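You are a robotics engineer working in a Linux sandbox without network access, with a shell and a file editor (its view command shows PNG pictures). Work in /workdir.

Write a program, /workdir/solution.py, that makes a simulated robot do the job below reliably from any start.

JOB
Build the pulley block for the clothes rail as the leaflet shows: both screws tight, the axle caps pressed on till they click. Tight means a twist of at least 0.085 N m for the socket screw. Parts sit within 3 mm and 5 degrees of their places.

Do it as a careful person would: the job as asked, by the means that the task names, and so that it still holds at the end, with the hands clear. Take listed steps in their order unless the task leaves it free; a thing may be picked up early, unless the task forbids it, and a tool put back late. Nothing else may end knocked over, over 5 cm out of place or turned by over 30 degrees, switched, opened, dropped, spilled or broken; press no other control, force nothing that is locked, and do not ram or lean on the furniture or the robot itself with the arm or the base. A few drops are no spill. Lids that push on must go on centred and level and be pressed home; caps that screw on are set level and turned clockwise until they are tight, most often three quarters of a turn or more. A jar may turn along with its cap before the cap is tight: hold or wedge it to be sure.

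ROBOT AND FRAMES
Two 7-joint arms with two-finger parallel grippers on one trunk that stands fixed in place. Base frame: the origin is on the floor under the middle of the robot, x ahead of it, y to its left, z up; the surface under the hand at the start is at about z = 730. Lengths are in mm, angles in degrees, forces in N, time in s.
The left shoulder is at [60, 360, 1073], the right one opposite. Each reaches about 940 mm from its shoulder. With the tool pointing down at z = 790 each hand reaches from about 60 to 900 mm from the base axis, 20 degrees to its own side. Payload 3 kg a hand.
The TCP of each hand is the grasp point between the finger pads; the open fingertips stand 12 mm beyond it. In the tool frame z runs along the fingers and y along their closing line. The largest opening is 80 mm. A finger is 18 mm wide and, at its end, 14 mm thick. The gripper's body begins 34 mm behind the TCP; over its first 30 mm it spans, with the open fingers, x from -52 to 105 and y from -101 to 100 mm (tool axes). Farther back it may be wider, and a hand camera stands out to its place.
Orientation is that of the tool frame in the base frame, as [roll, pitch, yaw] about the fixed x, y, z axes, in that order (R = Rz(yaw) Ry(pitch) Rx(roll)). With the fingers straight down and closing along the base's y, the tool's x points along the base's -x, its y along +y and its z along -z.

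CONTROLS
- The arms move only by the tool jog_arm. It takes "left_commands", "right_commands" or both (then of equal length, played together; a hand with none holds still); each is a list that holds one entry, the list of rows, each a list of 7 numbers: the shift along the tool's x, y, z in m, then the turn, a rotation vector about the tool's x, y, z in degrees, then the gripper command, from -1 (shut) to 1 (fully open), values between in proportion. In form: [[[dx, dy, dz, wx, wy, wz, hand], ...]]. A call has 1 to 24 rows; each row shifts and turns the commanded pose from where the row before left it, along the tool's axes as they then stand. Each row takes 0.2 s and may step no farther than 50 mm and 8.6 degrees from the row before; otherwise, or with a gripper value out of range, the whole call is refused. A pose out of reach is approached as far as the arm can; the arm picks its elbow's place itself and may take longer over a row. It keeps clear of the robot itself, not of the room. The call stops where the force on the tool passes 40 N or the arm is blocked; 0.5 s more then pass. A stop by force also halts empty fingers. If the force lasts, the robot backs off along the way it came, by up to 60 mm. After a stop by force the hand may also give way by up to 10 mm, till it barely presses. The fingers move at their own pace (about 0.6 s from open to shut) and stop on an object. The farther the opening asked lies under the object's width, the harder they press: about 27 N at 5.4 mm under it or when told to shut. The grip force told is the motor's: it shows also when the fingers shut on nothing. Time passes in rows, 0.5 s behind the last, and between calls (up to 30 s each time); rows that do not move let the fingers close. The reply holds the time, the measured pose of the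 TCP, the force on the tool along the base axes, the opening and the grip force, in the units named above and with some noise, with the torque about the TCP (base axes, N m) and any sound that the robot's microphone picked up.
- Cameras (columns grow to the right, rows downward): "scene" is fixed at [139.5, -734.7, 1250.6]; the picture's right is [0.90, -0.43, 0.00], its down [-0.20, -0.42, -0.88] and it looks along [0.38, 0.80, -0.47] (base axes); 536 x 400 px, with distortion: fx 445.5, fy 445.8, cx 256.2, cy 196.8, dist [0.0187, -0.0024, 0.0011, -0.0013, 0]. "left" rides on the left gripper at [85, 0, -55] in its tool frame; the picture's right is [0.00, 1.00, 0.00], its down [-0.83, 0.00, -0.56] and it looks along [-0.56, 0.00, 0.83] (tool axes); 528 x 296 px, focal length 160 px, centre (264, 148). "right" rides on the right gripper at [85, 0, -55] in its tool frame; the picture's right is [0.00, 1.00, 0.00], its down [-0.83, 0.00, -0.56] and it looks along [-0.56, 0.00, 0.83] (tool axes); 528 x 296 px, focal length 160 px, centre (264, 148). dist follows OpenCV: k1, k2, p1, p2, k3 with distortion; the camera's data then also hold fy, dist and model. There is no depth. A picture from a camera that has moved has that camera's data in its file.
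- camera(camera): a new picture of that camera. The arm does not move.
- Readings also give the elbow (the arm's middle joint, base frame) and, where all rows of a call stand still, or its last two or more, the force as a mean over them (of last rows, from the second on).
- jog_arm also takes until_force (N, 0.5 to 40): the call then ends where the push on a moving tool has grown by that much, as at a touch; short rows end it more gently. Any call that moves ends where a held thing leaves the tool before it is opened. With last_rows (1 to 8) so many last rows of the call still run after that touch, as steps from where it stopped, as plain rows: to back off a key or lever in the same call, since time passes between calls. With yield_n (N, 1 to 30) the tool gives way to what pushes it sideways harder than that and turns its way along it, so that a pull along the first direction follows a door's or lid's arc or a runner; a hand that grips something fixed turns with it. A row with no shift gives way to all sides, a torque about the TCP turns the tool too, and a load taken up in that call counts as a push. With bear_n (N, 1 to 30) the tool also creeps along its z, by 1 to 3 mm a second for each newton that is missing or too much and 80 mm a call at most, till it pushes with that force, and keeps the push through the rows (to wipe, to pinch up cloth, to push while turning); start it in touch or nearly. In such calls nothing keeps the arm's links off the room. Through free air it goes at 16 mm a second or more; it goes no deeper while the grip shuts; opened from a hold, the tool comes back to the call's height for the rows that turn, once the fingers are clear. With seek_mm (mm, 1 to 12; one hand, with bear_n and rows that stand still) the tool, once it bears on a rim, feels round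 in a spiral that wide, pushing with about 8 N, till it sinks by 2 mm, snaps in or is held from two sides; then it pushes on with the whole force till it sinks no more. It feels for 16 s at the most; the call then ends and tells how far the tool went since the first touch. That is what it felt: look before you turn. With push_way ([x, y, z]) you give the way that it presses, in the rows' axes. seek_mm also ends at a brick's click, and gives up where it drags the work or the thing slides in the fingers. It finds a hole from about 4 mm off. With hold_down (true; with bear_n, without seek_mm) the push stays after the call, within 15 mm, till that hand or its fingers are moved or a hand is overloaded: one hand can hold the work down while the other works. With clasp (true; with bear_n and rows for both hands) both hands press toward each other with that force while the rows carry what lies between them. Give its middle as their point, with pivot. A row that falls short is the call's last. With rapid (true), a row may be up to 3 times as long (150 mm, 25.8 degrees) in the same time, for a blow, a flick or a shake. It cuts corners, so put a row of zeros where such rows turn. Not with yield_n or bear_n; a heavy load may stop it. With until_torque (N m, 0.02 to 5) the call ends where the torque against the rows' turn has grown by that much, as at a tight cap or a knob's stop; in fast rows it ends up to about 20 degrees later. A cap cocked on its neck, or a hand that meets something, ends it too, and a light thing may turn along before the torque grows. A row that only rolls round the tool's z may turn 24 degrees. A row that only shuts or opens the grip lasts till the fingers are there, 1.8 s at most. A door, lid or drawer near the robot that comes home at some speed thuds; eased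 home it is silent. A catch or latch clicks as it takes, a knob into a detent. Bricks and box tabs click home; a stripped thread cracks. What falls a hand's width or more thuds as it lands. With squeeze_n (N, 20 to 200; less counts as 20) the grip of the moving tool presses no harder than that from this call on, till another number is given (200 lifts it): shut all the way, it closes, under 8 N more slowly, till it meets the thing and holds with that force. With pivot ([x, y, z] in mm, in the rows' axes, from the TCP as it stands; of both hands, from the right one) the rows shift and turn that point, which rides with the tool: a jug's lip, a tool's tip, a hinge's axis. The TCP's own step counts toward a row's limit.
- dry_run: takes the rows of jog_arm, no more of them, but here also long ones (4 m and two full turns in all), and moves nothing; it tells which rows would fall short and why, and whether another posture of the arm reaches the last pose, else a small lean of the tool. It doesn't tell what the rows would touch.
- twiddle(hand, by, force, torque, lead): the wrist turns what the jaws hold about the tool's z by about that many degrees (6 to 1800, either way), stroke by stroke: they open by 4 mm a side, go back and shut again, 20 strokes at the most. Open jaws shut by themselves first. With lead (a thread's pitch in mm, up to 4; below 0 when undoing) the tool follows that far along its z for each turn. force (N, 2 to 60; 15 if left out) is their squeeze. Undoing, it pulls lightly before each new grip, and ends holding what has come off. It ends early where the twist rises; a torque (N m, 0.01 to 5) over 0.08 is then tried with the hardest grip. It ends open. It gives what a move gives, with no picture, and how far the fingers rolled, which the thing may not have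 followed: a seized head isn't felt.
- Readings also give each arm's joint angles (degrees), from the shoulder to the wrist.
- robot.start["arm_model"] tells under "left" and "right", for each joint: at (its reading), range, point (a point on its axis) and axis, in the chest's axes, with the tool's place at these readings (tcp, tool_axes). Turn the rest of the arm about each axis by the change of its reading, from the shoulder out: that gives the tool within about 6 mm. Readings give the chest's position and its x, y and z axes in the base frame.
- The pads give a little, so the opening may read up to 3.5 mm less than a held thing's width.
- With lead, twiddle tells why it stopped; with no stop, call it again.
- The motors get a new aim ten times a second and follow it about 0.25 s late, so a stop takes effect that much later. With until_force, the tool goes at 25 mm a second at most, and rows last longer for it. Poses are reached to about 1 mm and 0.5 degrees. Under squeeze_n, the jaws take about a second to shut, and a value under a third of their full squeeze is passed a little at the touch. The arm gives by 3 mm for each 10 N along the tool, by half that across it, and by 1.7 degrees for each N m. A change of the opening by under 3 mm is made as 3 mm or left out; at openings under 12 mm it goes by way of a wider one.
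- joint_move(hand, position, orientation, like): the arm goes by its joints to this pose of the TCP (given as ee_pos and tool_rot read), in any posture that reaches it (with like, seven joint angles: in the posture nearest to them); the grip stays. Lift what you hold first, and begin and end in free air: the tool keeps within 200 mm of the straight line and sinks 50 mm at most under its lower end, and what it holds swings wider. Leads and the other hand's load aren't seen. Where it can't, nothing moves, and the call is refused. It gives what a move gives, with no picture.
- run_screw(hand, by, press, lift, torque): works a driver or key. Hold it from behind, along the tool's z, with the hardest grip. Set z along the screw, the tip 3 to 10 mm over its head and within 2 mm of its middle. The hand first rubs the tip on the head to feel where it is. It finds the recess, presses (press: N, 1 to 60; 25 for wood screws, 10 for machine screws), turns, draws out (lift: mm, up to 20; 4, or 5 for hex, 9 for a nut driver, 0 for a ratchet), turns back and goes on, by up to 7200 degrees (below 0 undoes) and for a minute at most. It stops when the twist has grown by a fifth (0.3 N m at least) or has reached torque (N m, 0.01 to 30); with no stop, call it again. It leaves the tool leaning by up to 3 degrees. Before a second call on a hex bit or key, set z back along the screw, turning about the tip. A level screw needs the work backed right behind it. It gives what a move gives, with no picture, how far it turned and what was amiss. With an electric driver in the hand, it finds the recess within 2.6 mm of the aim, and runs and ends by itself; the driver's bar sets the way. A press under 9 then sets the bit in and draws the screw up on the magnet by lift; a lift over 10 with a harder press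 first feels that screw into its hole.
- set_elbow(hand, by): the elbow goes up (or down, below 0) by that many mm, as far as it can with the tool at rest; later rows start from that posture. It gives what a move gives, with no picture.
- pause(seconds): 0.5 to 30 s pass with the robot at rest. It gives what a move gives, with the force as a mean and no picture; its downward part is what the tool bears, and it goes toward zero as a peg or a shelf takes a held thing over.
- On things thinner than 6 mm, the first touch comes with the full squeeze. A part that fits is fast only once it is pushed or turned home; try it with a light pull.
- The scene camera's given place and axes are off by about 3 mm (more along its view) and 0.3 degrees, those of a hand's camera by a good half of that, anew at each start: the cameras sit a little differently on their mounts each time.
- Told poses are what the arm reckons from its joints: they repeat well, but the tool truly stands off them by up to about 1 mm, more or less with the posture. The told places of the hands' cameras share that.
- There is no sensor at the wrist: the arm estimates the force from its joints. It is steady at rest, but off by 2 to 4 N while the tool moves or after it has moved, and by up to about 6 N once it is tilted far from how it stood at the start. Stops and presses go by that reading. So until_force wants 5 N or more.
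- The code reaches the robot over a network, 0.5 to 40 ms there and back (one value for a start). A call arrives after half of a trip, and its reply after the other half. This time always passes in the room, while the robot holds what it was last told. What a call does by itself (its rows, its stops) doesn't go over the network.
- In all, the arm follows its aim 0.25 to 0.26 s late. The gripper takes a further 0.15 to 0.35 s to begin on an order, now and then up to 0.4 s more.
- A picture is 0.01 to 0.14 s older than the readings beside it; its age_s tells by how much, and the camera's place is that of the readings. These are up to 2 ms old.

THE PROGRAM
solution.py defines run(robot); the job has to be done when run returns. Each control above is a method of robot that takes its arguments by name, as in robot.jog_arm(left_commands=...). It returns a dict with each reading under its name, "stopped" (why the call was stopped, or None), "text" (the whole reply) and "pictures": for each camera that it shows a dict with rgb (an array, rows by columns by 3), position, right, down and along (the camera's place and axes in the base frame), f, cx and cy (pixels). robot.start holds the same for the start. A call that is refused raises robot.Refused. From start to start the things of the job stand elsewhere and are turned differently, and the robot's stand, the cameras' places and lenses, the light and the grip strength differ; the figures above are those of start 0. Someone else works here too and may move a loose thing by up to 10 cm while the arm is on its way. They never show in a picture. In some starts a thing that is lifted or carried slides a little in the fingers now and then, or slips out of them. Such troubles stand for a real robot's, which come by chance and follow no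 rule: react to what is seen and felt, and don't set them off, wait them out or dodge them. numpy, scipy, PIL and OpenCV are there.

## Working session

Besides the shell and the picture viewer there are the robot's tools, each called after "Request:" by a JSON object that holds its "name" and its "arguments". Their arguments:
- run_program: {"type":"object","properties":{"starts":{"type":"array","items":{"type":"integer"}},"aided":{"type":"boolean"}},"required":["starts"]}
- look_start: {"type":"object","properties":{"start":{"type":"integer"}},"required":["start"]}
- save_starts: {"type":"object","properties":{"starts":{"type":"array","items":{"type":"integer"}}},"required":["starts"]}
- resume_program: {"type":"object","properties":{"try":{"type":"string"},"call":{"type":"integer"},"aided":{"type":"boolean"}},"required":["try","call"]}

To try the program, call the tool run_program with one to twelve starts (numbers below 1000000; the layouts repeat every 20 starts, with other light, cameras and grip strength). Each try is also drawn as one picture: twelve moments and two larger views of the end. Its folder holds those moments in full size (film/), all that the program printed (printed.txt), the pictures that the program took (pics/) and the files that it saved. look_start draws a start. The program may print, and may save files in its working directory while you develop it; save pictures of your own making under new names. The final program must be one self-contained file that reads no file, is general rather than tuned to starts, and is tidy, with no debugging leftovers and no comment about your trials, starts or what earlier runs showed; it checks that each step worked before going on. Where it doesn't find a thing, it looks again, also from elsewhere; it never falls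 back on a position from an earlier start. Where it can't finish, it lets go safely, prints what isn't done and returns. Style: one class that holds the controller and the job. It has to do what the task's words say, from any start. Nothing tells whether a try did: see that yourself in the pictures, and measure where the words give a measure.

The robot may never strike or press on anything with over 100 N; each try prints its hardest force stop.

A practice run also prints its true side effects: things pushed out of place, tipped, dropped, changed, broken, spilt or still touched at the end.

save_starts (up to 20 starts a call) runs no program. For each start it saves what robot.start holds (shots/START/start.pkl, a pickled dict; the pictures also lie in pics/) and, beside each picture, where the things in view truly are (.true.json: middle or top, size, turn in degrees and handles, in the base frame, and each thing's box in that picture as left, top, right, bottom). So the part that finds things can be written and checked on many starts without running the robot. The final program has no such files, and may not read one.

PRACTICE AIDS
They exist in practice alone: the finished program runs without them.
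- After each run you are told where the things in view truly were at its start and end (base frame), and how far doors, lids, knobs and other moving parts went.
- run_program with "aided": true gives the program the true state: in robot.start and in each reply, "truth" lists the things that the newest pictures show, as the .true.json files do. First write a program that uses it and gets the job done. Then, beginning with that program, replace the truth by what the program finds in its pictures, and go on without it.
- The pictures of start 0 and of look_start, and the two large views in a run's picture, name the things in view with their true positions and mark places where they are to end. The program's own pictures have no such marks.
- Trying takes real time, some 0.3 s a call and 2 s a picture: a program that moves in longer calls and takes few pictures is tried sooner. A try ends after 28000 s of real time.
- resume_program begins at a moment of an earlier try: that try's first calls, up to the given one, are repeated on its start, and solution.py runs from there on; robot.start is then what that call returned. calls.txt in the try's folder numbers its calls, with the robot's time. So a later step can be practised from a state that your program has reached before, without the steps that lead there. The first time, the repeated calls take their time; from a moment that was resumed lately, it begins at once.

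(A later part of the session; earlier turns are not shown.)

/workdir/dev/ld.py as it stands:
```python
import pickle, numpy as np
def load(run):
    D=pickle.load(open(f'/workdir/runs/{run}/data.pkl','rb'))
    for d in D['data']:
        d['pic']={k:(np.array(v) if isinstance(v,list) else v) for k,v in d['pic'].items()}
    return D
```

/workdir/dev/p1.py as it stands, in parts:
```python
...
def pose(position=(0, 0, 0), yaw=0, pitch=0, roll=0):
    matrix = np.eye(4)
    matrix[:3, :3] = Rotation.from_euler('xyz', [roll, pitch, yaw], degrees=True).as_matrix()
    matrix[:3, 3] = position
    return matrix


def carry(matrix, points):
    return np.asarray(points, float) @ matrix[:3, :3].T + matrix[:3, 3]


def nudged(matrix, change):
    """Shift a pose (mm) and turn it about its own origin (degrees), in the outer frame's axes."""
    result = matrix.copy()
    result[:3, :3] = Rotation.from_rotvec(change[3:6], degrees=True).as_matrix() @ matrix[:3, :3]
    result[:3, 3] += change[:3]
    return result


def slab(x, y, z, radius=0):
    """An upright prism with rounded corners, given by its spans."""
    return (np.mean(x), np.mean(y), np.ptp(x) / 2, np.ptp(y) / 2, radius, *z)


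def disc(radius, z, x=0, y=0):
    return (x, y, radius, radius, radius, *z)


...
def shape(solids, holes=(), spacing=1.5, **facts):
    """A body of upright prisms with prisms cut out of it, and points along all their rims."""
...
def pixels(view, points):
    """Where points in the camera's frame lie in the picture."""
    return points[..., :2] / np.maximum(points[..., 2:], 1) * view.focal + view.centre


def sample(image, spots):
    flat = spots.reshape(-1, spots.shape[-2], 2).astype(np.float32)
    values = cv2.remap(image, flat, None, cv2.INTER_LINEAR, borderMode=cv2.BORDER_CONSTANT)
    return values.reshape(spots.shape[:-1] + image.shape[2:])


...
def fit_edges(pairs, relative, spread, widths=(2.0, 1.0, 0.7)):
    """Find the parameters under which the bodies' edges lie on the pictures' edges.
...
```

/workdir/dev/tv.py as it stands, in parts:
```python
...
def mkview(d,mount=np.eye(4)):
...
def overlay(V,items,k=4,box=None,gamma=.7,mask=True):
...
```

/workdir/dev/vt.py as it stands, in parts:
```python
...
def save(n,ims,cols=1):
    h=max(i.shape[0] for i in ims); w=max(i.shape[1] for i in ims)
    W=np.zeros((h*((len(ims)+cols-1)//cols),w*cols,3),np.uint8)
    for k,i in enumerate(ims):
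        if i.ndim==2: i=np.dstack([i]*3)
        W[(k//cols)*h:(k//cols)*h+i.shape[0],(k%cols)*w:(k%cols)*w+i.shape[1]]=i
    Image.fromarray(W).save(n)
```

View /workdir/b.png

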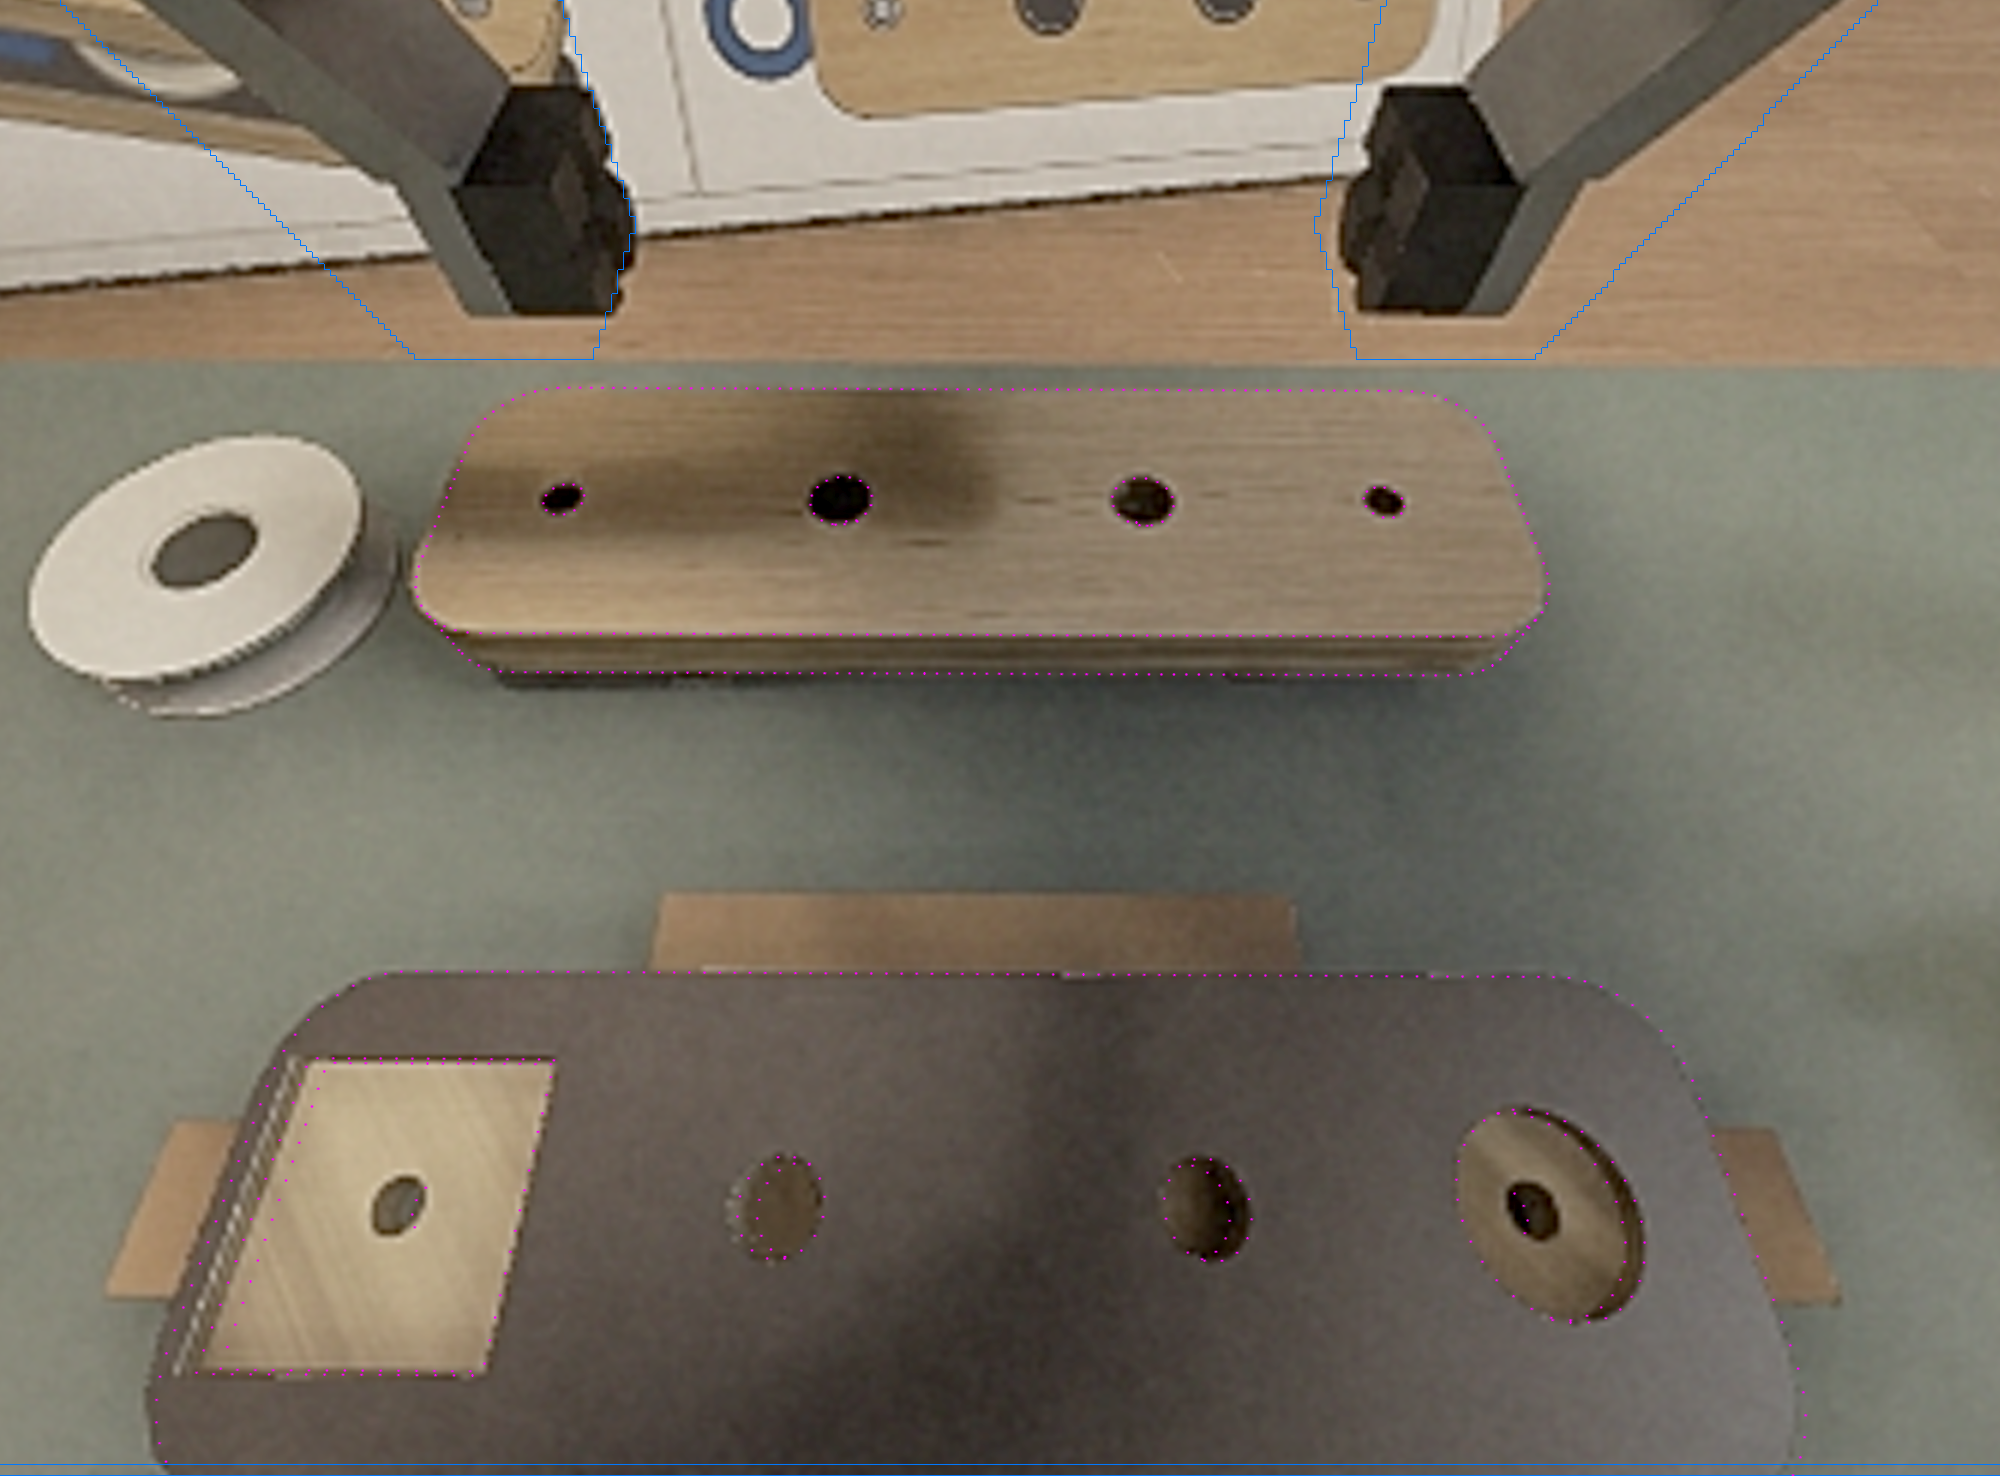

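```bash
cd /workdir/dev && cat > t_cal2.py <<'E'
from tv import *
import time
def mk(p):
    # p: half width, y0, y1, r, hole a, hole b, sq x, sq y0, sq y1, round r, depth
    H=[disc(5.1+p[4],(-6,6),y=25),disc(5.1+p[4],(-6,6),y=-25)]
    out=[slab((-26-p[0],26+p[0]),(-87.5+p[1],90.5+p[2]),(-6,6),13+p[3])]
    d=2+p[10]
    UP=shape(out,H+[disc(3.3,(-6,6),y=71+p[5]),disc(3.3,(-6,6),y=-65+p[11])],spacing=2)
    LO=shape(out,H+[disc(3.0,(-6,d),y=71+p[5]),disc(3.0,(-6,d),y=-65+p[11]),slab((-15.5-p[6],15.5+p[6]),(55.5+p[7],87.5+p[8]),(d,6)),disc(10.5+p[9],(d,6),y=-65+p[11])],spacing=2)
    return LO,UP
def calib(D,h,LO,UP,widths=(3,2,1,.7,.7),tags=('calib','survey')):
    c=[t for t in D['truth'] if t['name']=='lower cheek'][0]['centre']; cx,cy=c[0],c[1]-1
    Vs=[mkview(d) for d in D['data'] if d['tag'] in tags and d['hand']==h]
    L=pose((cx,cy,748)); U=pose((cx+98,cy,758))
    pairs=[(V,b) for V in Vs for b in (LO,UP)]
    def parts(x): return nudged(np.eye(4),x[:6]),nudged(L,[x[6],x[7],0,0,0,x[8]]),nudged(U,[x[9],x[10],x[12],0,0,x[11]])
    def rel(x):
        m,l,u=parts(x); return [np.linalg.inv(V.told@m)@T for V in Vs for T in (l,u)]
    x=fit_edges(pairs,rel,[2,2,2,.2,.2,.2,3,3,1,3,3,1,.1],widths)
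    for V in Vs: V.camera=V.told@parts(x)[0]
    return x,parts(x),Vs
if __name__=='__main__':
  LO,UP=mk(np.zeros(12)); R=[]
  for r in ['011_start24','011_start25','011_start29','011_start32']:
    D=load(r)
    for h in ('left','right'):
        t=time.time(); x,(m,l,u),Vs=calib(D,h,LO,UP); print(r,h,' '.join('%5.2f'%v for v in x),round(time.time()-t,2)); R.append((Vs,l,u))
  # mean ortho pictures
  for name,z,k in (('a.png',6,1),('b.png',6,2)):
    acc=0;n=0
    for Vs,l,u in R:
      T=(l,u)[k-1]
      for V in Vs[2:]:
        s=9; xs=40-(np.arange(80*s)+.5)/s; ys=105-(np.arange(210*s)+.5)/s
        X,Y=np.meshgrid(xs,ys,indexing='ij'); uv=pixels(V,carry(np.linalg.inv(V.camera)@T,np.stack([X,Y,0*X+z],-1)))
        w=sample(V.clear,uv)[...,None]; acc=acc+w*sample(V.rgb.astype(np.float32),uv); n=n+w
    im=np.clip(acc/(n+1e-6)*1.5,0,255).astype(np.uint8)
    for gx in range(-40,41,5):
      for gy in range(-105,106,5): cv2.drawMarker(im,(int((105-gy)*s),int((40-gx)*s)),(255,0,0) if gx%25==0 and gy%25==0 else (0,255,255),cv2.MARKER_CROSS,5,1)
    if k==1: a=im
  vt.save('../a.png',[a,im],1)
E
python t_cal2.py
```

```text
011_start24 left -0.46 -2.72  2.37 -0.25  0.23  0.58  0.56  0.46 -0.16  0.45  0.49 -0.28  0.07 0.4
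011_start24 right -0.52 -1.19  2.92  0.11 -0.05  0.16 -0.99 -1.14 -0.35 -0.77 -1.38 -0.40  0.04 0.38
011_start25 left  0.34  0.10 -1.65 -0.04 -0.13  0.13 -1.17 -0.50 -0.03 -1.01 -0.38 -0.00  0.02 0.42
011_start25 right  0.44 -0.94 -2.27 -0.05 -0.23 -0.28  0.92 -0.96 -0.01  1.11 -0.58  0.08  0.12 0.4
011_start29 left -1.68  0.08  0.72 -0.15 -0.00  0.57 -0.95  0.09 -0.25 -0.90 -0.19 -0.26 -0.03 0.46
011_start29 right  0.01 -0.57  0.90  0.34 -0.07  0.15  1.06 -2.04 -0.30  1.37 -2.40 -0.38 -0.11 0.45
011_start32 left -1.96 -2.23  4.93  0.01 -0.04 -0.01  0.02  0.76 -0.09  0.22  0.88 -0.04  0.05 0.43
011_start32 right  0.69 -1.60 -4.02 -0.11  0.01  0.02 -0.92 -1.47 -0.04 -0.85 -1.41  0.02  0.04 0.44
```

View /workdir/a.png

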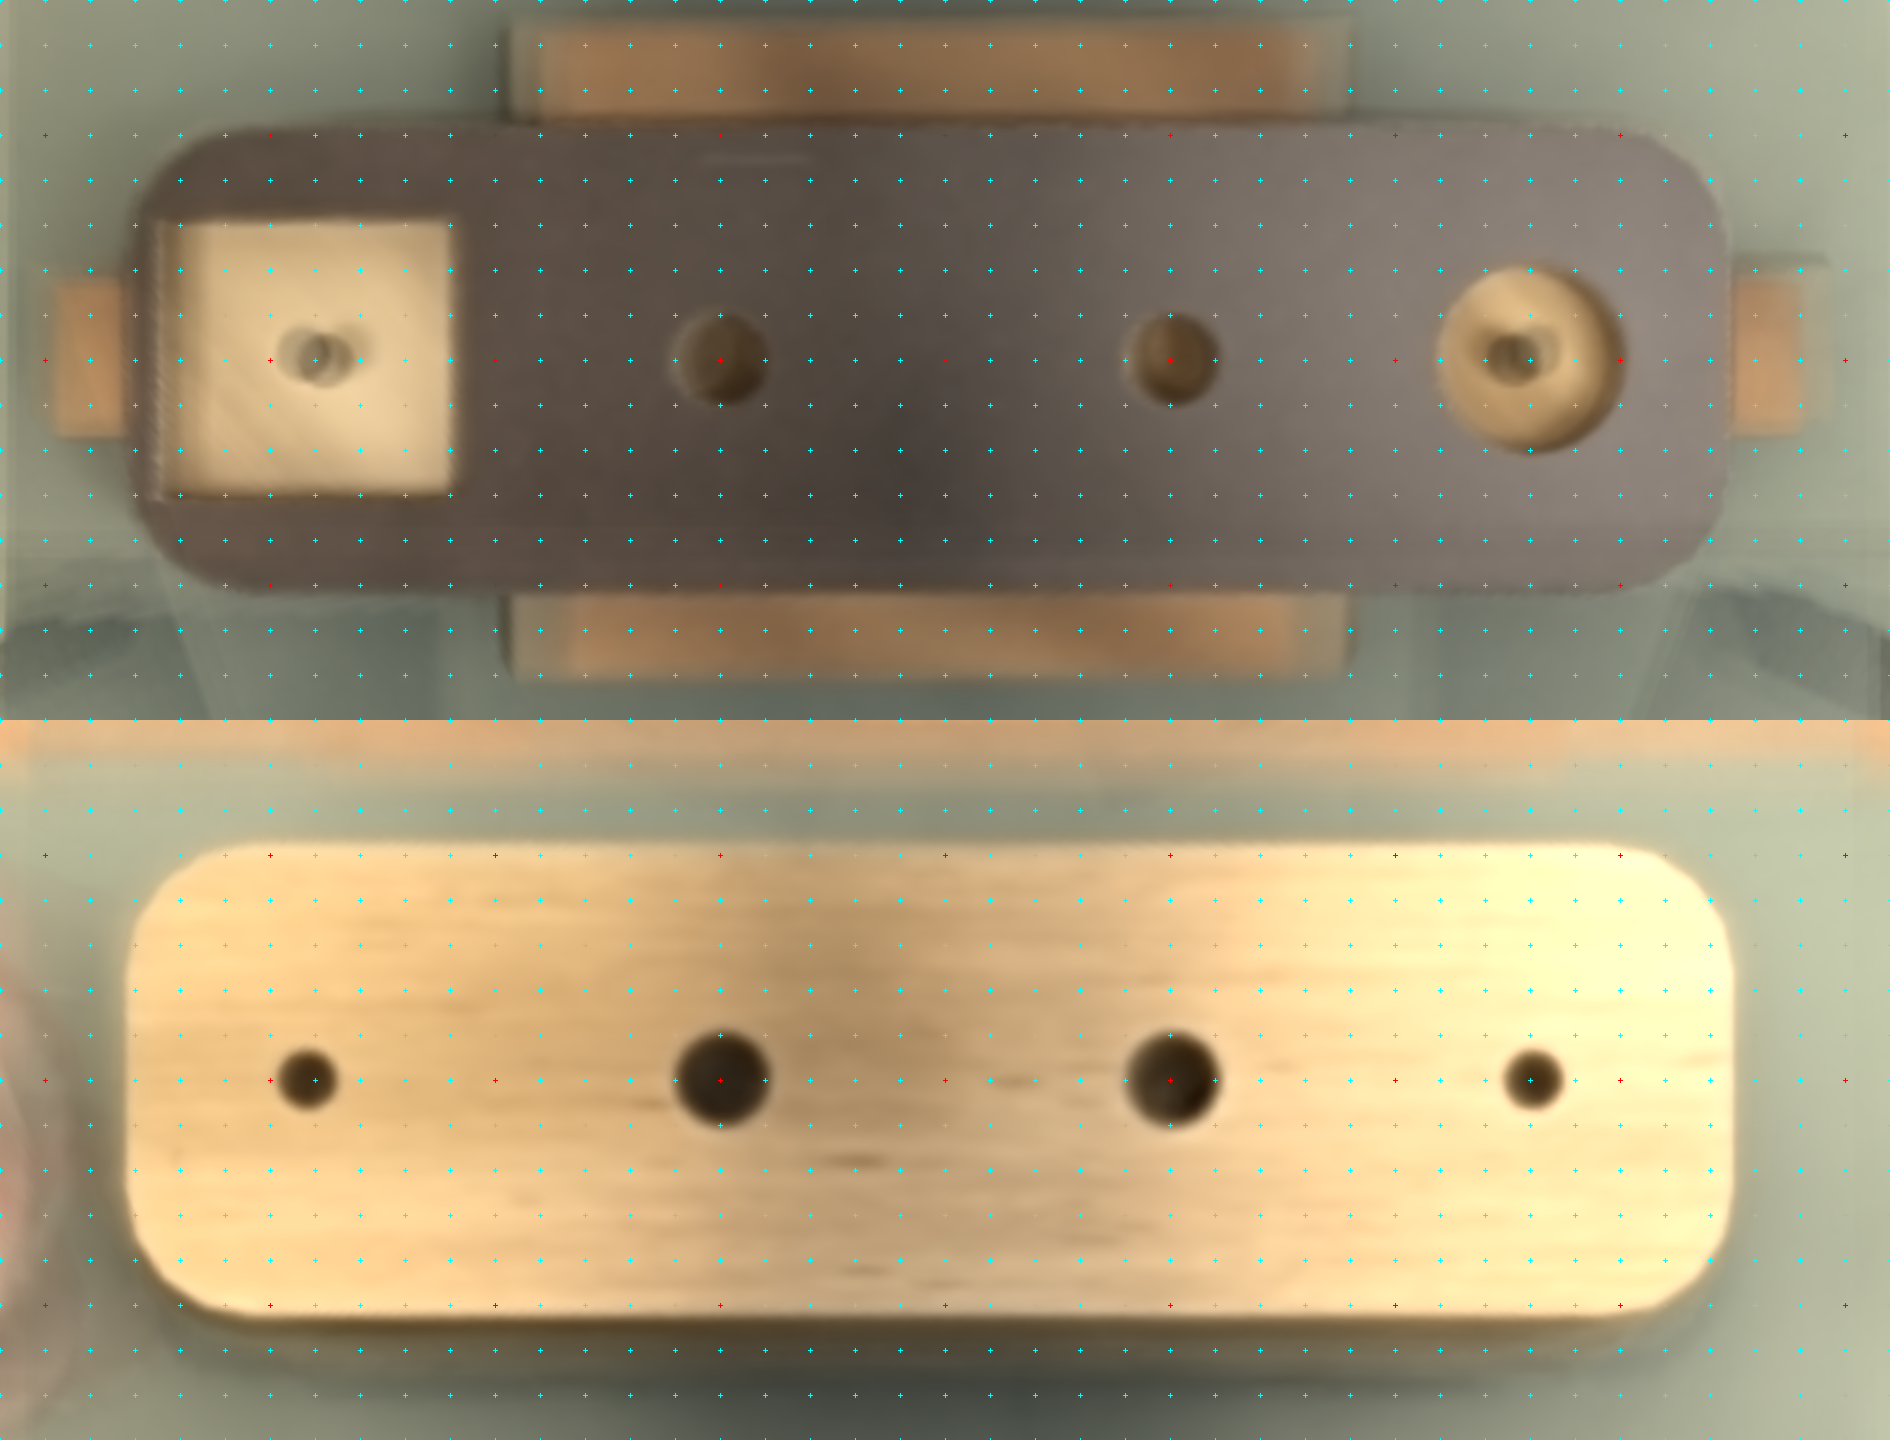

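```bash
cd /workdir/dev
cat > shapes.py <<'E'
from p1 import *
PLATE = slab((-26, 26), (-87, 91), (-6, 6), 14)
AXLE_HOLES = [disc(5.2, (-6, 6), y=25), disc(5.2, (-6, 6), y=-25)]
LOWER = shape([PLATE], AXLE_HOLES + [disc(3, (-6, 2), y=71), disc(3, (-6, 2), y=-65), disc(10.5, (2, 6), y=-65),
                                    slab((-15.3, 15.3), (55.3, 87.5), (2, 6))], spacing=2)
UPPER = shape([PLATE], AXLE_HOLES + [disc(3.3, (-6, 6), y=71), disc(3.3, (-6, 6), y=-65)], spacing=2)
def sheave(r): return shape([disc(r, (5.5, 7.5)), disc(r, (-7.5, -5.5)), disc(r - 6, (-5.5, 5.5))], [disc(8.2, (-7.5, 7.5))])
P = {
 'axle': shape([disc(5, (-23, 23))]),
 'socket screw': shape([disc(3, (-23, 17)), disc(5, (17, 23))], [disc(2.6, (19, 23))]),
 'flanged bush': shape([disc(12, (-8.75, -6.75)), disc(8, (-6.75, 8.75))], [disc(5.2, (-8.75, 8.75))]),
 'large sheave': sheave(25), 'small sheave': sheave(20),
 'spacer': shape([disc(10, (-11, 11))], [disc(3.3, (-11, 11))]),
 'axle cap': shape([disc(9.5, (-6.5, 4.5)), disc(8, (4.5, 6.5))], [disc(5, (-6.5, 3))]),
 'hanging eye': shape([slab((-15, 15), (-15, 15), (-11, 11)), disc(15, (-4, 4), y=33), slab((-6, 6), (15, 20), (-4, 4))], [disc(3.3, (-11, 11)), disc(8, (-4, 4), y=33)]),
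 'hex screwdriver': shape([disc(13.3, (-40, 40)), disc(3, (-98, -40))]),
}
E
cat > t_parts.py <<'E'
from t_cal2 import *
from shapes import *
import pickle
def truthpose(t):
    c=np.array(t['centre'],float); n=t['name']; z0,z1=t['foot_top_z']
    if n=='hanging eye':
        a=np.radians(t['yaw']); c[:2]+=16.5*np.array([np.cos(a),np.sin(a)]); return pose(c,t['yaw']+90)
    if n=='hex screwdriver': c[2]=844
    if t['tilt']==0:
        base=min((730,742,746),key=lambda b:abs(b-z0)); 
        if n!='hex screwdriver': c[2]=base-P[n].solids[:,5].min()
    return pose(c)
if __name__=='__main__':
  out={}
  for r in ['011_start24','011_start25','011_start29','011_start32']:
    D=load(r)
    for h in ('left','right'):
        x,(m,l,u),Vs=calib(D,h,LOWER,UPPER); out[r,h]=(m,l,u); c=[t for t in D['truth'] if t['name']=='lower cheek'][0]['centre']
        off=l[:2,3]-[c[0],c[1]-2]; print(r,h,' '.join('%5.2f'%v for v in x))
        for d in D['data']:
            if d['hand']!=h or not d['tag'].endswith('hover'): continue
            n=d['tag'][:-6]; V=mkview(d,m)
            t=min([t for t in D['truth'] if t['name']==n],key=lambda t:np.hypot(*(np.array(t['centre'][:2])-d['pos'][:2])))
            if t['tilt']: continue
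            T=truthpose(t); T[:2,3]+=off
            y=fit_edges([(V,P[n])],lambda y:[np.linalg.inv(V.camera)@nudged(T,y)],[2,2,0,0,0,3*(n=='hanging eye')])
            y2=fit_edges([(V,P[n])],lambda y:[np.linalg.inv(V.camera)@nudged(T,y)],[2,2,2,3,3,3*(n=='hanging eye')])
            print('   ',n,np.round(y[[0,1,5]],2),np.round(y2,1))
            out.setdefault(n,[]).append(overlay(V,[(P[n],nudged(T,y))],k=7,box=250 if 'sheave' in n or 'eye' in n or 'driver' in n else 125,gamma=.55,mask=False))
  pickle.dump({k:v for k,v in out.items() if isinstance(k,tuple)},open('cal.pkl','wb'))
  vt.save('../a.png',sum([out[n][:4] for n in ('axle','socket screw','flanged bush','spacer','axle cap')],[])+out['flanged bush'][4:]+out['axle cap'][4:],7)
  vt.save('../b.png',sum([out[n][:3] for n in ('large sheave','small sheave','hanging eye','hex screwdriver')],[]),4)
E
python t_parts.py
```

```text
011_start24 left -0.48 -2.52  2.38 -0.19  0.24  0.56  0.57  0.26 -0.11  0.42  0.19 -0.28  0.13
    axle [-1.41 -0.43  0.  ] [-1.3 -0.9 -1.2 -1.9  3.2  0. ]
    flanged bush [-1.03 -0.37  0.  ] [ 0.6 -0.3 -2.5  1.4 -0.2  0. ]
    large sheave [ 0.36 -1.27  0.  ] [-0.8 -1.2  1.9 -0.1 -0.   0. ]
    flanged bush [ 0.24 -0.67  0.  ] [ 1.2 -0.6 -1.4 -0.3  1.5  0. ]
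    small sheave [-0.74 -0.68  0.  ] [-0.3 -0.7 -0.5  0.5 -0.7  0. ]
    hanging eye [-0.38 -1.8   1.44] [ 1.5 -1.8 -2.2 -0.6 -1.4  1.9]
011_start24 right -0.55 -1.10  3.05  0.13 -0.04  0.17 -0.94 -1.25 -0.36 -0.84 -1.68 -0.43  0.11
    axle cap [0.29 0.72 0.  ] [ -0.2   0.7   0.5   1.1 -14.4   0. ]
    socket screw [0.87 0.79 0.  ] [ 0.8  0.7 -2.9 -0.1  5.8  0. ]
    axle cap [0.51 0.54 0.  ] [  0.4   0.5  -0.1   0.3 -11.8   0. ]
    hex screwdriver [1.21 1.78 0.  ] [0.1 1.2 2.9 0.1 0.9 0. ]
011_start25 left  0.30  0.29 -1.58 -0.00 -0.11  0.13 -1.11 -0.65  0.00 -1.03 -0.75 -0.02  0.10
    axle [-0.88 -0.09  0.  ] [ 1.5 -0.8 -1.7 -3.4 -1.6  0. ]
    flanged bush [-0.04 -0.21  0.  ] [ 1.1 -0.2 -1.9 -1.6  2.4  0. ]
    flanged bush [0.19 0.26 0.  ] [ 0.7  0.3 -1.   0.6  4.7  0. ]
    small sheave [0.42 0.14 0.  ] [-0.   0.1  0.8 -0.3 -0.1  0. ]
    spacer [ 0.06 -0.06  0.  ] [ 3.4 -0.1 -4.   1.1 -0.8  0. ]
011_start25 right  0.32 -0.97 -2.13 -0.07 -0.20 -0.29  0.97 -1.14  0.04  1.04 -0.97  0.12  0.19
    hanging eye [ 0.94 -0.56  0.81] [ 1.  -0.5 -0.1 -0.  -1.4  0.5]
    axle cap [-1.45  0.01  0.  ] [-1.2 -0.  -0.3  1.3 -8.   0. ]
    socket screw [0.83 0.57 0.  ] [ 0.4  0.1 -2.5 -2.3  6.1  0. ]
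    axle cap [-1.19  0.14  0.  ] [ 0.1  0.2 -1.4  1.7  2.8  0. ]
    hex screwdriver [-1.92 -0.56  0.  ] [-1.6 -0.6 -3.2 -4.2  8.8  0. ]
011_start29 left -1.73  0.30  0.77 -0.08  0.01  0.54 -0.93 -0.13 -0.21 -0.93 -0.50 -0.23  0.05
    axle [-0.77 -0.71  0.  ] [-0.5 -0.9 -0.6 -0.6  1.   0. ]
    flanged bush [-0.2  -1.28  0.  ] [ 0.4 -1.3 -0.9  0.3  1.   0. ]
    large sheave [ 1.5  -1.17  0.  ] [ 0.3 -1.   2.2 -0.  -0.6  0. ]
    flanged bush [ 0.68 -1.07  0.  ] [ 0.8 -1.1 -0.2  1.2  2.4  0. ]
    small sheave [ 1.23 -0.68  0.  ] [ 0.2 -0.7  1.6 -0.2 -0.1  0. ]
011_start29 right -0.24 -0.79  1.13  0.27 -0.00  0.11  1.15 -2.16 -0.22  1.28 -2.72 -0.29 -0.08
    hanging eye [-0.    0.82  1.31] [ 2.4  1.2 -2.9 -0.4 -2.4  2.4]
    spacer [-0.61 -0.13  0.  ] [ 2.5 -0.1 -3.7  0.5 -1.1  0. ]
    socket screw [ 5.15 -0.61  0.  ] [ 1.7 -0.7  1.   4.1  7.5  0. ]
    axle cap [-1.37  0.47  0.  ] [-0.5  0.4 -1.1  2.3 -6.8  0. ]
    hex screwdriver [-2.23 -0.7   0.  ] [ 1.1  1.2 -3.4  0.8 -0.8  0. ]
011_start32 left -2.04 -2.18  4.92  0.03 -0.01 -0.01  0.01  0.63 -0.04  0.17  0.56 -0.03  0.11
    axle [-1.12  0.03  0.  ] [-0.3  0.2 -1.1  0.5  0.2  0. ]
    large sheave [ 0.13 -0.18  0.  ] [ 0.  -0.2  0.3 -0.5 -0.5  0. ]
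    flanged bush [0.07 0.1  0.  ] [ 1.3  0.1 -1.5  0.  -2.7  0. ]
    small sheave [-0.02 -0.11  0.  ] [-0.1 -0.1  0.1 -0.2  0.1  0. ]
011_start32 right  0.62 -1.53 -3.90 -0.10  0.03  0.03 -0.86 -1.66 -0.03 -0.90 -1.75  0.02  0.11
    hanging eye [ 1.22 -0.36 -2.97] [ 2.6  0.2 -1.  -2.8 -3.9 -4.2]
    spacer [-0.72  0.16  0.  ] [ 0.8  0.2 -1.8  0.5  0.3  0. ]
    axle cap [-0.42 -0.05  0.  ] [ 1.3 -0.  -2.   1.3  3.6  0. ]
    socket screw [ 0.47 -0.05  0.  ] [ 1.2 -0.  -1.2  0.1  0.5  0. ]
    axle cap [-0.46 -0.32  0.  ] [ 1.2 -0.3 -2.1  1.5  0.7  0. ]
    hex screwdriver [-2.71 -1.1   0.  ] [-1.7 -0.7 -3.3 -2.3  4.9  0. ]
```

View /workdir/a.png

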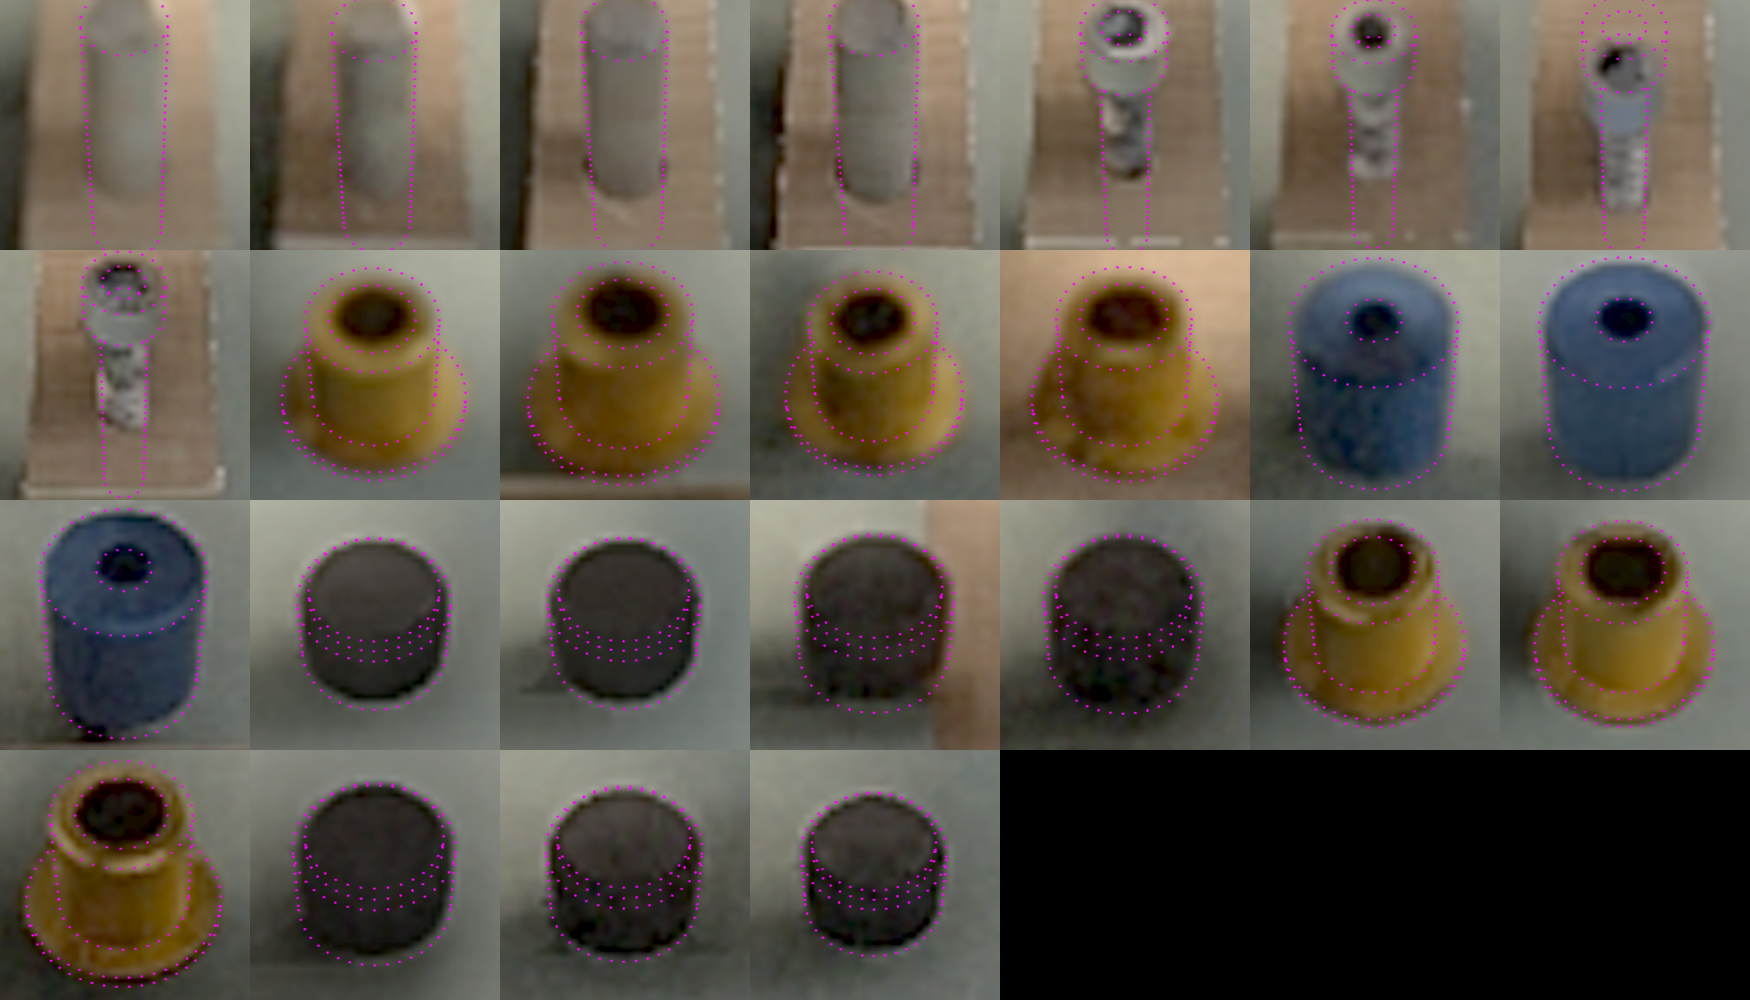

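View /workdir/b.png

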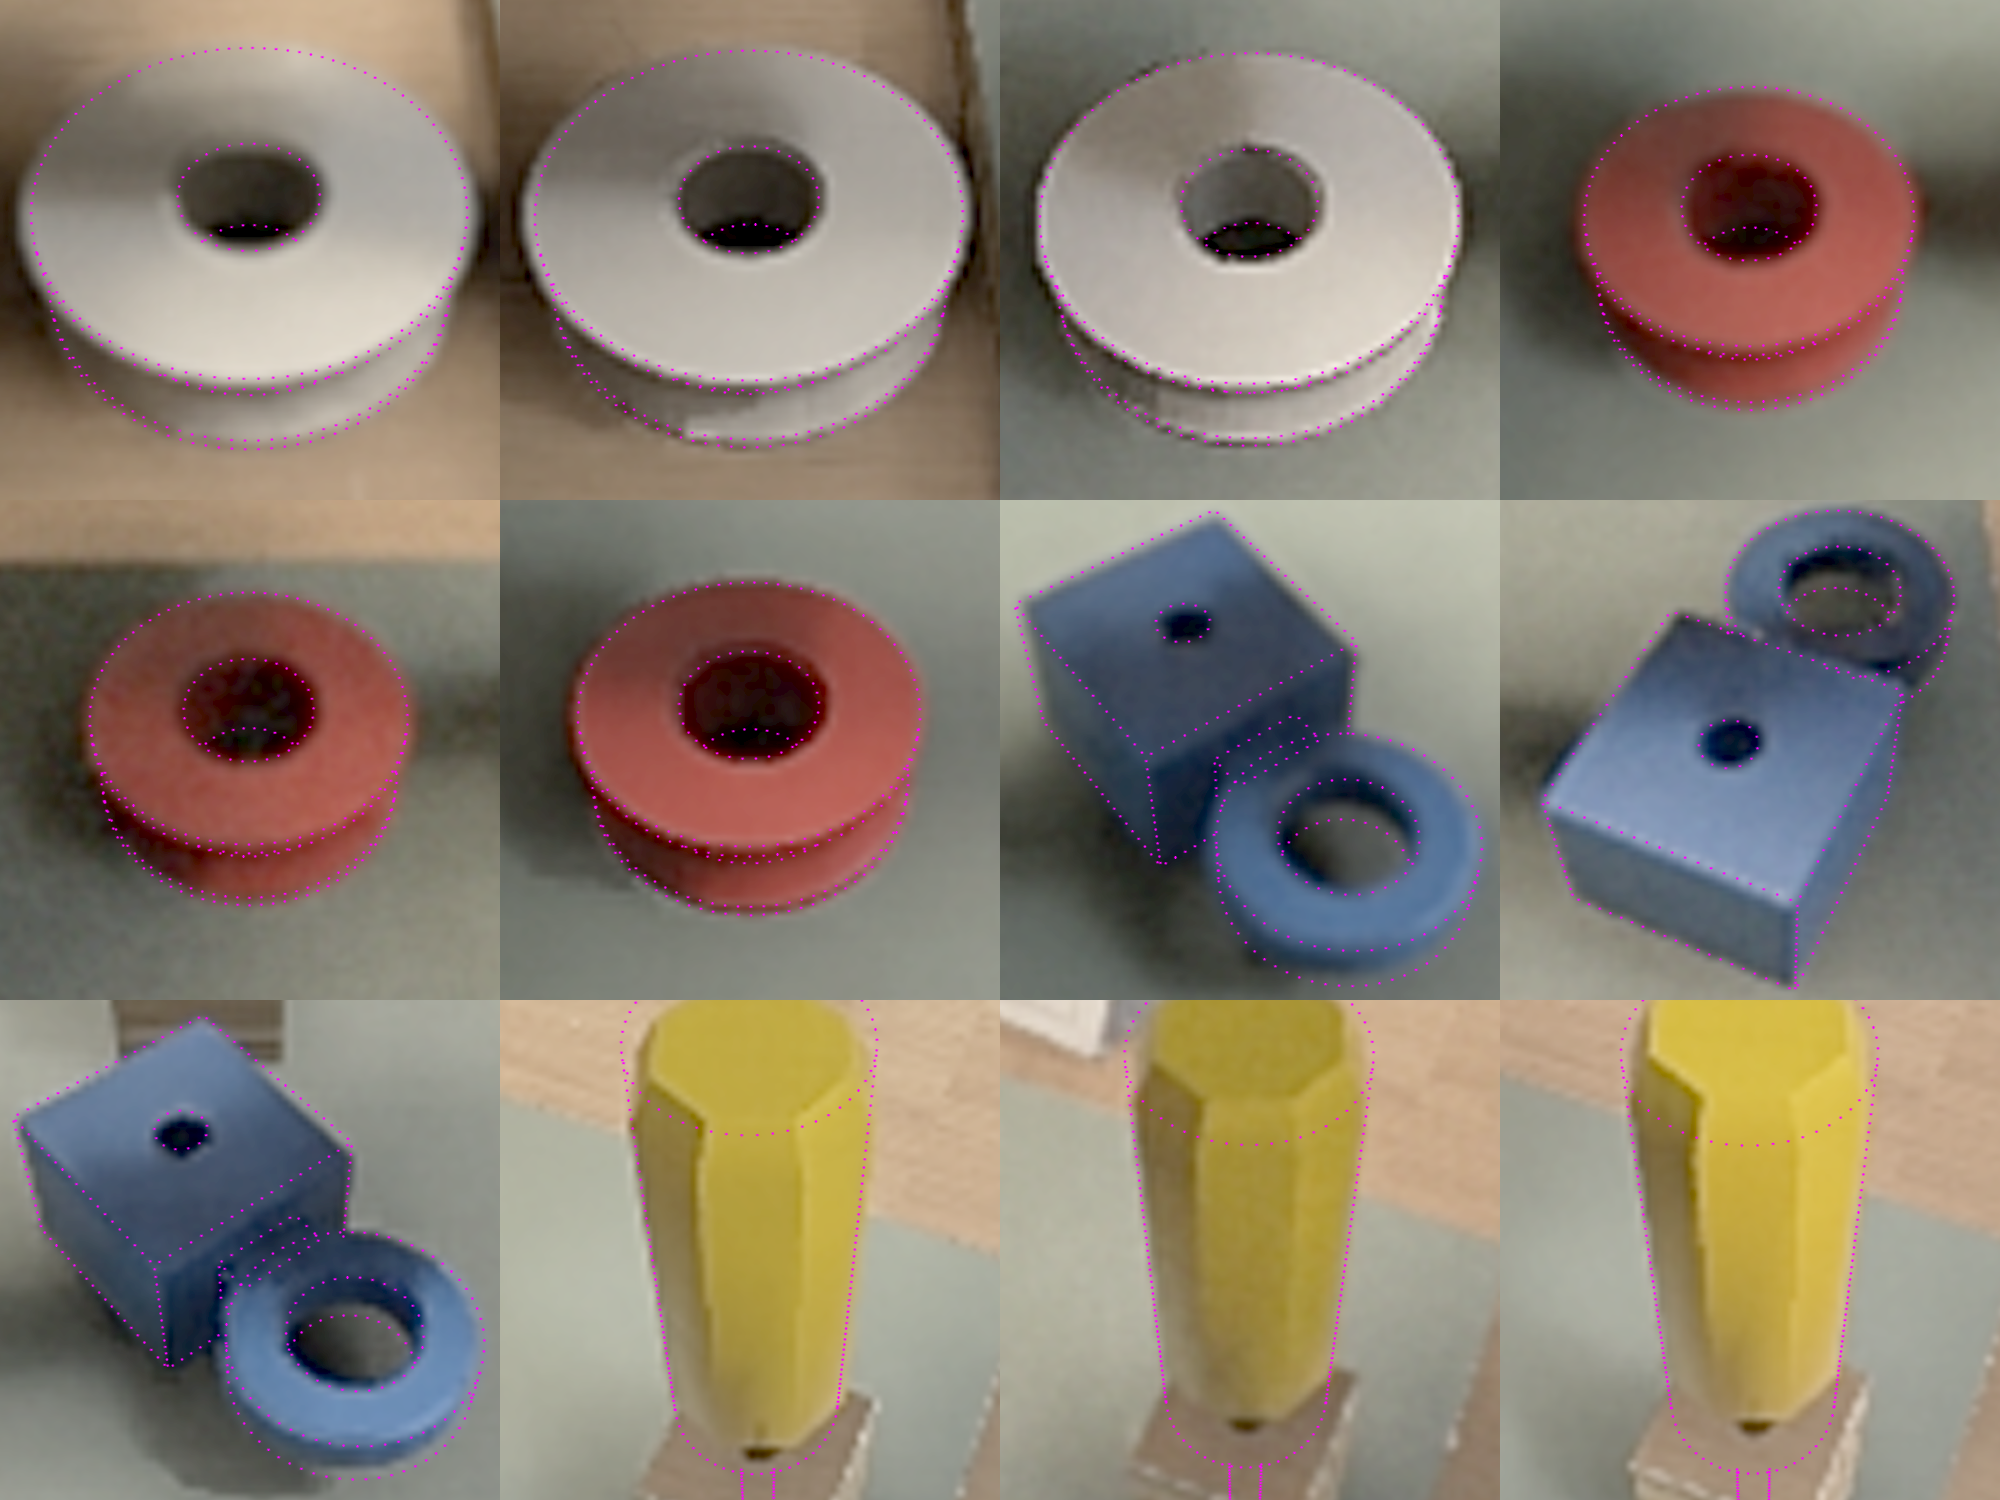

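Request:
{"name": "save_starts", "arguments": {"starts": [20,21,22,23,26,27,28,30,31,33,34,35,36,37,38,39,40,41,42,43]}}

```text
shots/20: start.pkl, pics/000_scene.true.json, pics/000_right.true.json, pics/000_left.true.json
shots/21: start.pkl, pics/000_scene.true.json, pics/000_right.true.json, pics/000_left.true.json
shots/22: start.pkl, pics/000_scene.true.json, pics/000_right.true.json, pics/000_left.true.json
shots/23: start.pkl, pics/000_scene.true.json, pics/000_right.true.json, pics/000_left.true.json
shots/26: start.pkl, pics/000_scene.true.json, pics/000_right.true.json, pics/000_left.true.json
shots/27: start.pkl, pics/000_scene.true.json, pics/000_right.true.json, pics/000_left.true.json
shots/28: start.pkl, pics/000_scene.true.json, pics/000_right.true.json, pics/000_left.true.json
shots/30: start.pkl, pics/000_scene.true.json, pics/000_right.true.json, pics/000_left.true.json
shots/31: start.pkl, pics/000_scene.true.json, pics/000_right.true.json, pics/000_left.true.json
shots/33: start.pkl, pics/000_scene.true.json, pics/000_right.true.json, pics/000_left.true.json
shots/34: start.pkl, pics/000_scene.true.json, pics/000_right.true.json, pics/000_left.true.json
shots/35: start.pkl, pics/000_scene.true.json, pics/000_right.true.json, pics/000_left.true.json
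shots/36: start.pkl, pics/000_scene.true.json, pics/000_right.true.json, pics/000_left.true.json
shots/37: start.pkl, pics/000_scene.true.json, pics/000_right.true.json, pics/000_left.true.json
shots/38: start.pkl, pics/000_scene.true.json, pics/000_right.true.json, pics/000_left.true.json
shots/39: start.pkl, pics/000_scene.true.json, pics/000_right.true.json, pics/000_left.true.json
shots/40: start.pkl, pics/000_scene.true.json, pics/000_right.true.json, pics/000_left.true.json
shots/41: start.pkl, pics/000_scene.true.json, pics/000_right.true.json, pics/000_left.true.json
shots/42: start.pkl, pics/000_scene.true.json, pics/000_right.true.json, pics/000_left.true.json
shots/43: start.pkl, pics/000_scene.true.json, pics/000_right.true.json, pics/000_left.true.json
```

```bash
cd /workdir/dev && cat > t_col.py <<'E'
from tv import *
import pickle, json, os, glob
def startviews(s):
    S=pickle.load(open(f'../shots/{s}/start.pkl','rb')); out=[]
    T={}
    for f in glob.glob(f'../shots/{s}/pics/*.true.json'):
        for t in json.load(open(f))['things']: T[t['name'],tuple(t['centre'])]=t
    for h in ('left','right'):
        c={k:(np.array(v) if isinstance(v,list) else v) for k,v in S['pictures'][h].items()}
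        out.append(mkview(dict(pic=c,pos=S[h+'_ee_pos'],rot=S[h+'_tool_rot'],width=80)))
    return out,list(T.values())
if __name__=='__main__':
  ims=[]
  for s in sorted(map(int,os.listdir('../shots'))):
    Vs,T=startviews(s); ims.append(cv2.resize(Vs[s%2].rgb[::-1,::-1],None,fx=.62,fy=.62,interpolation=cv2.INTER_AREA))
  vt.save('../a.png',ims,6)
E
python t_col.py
```

```text
(no output)
```

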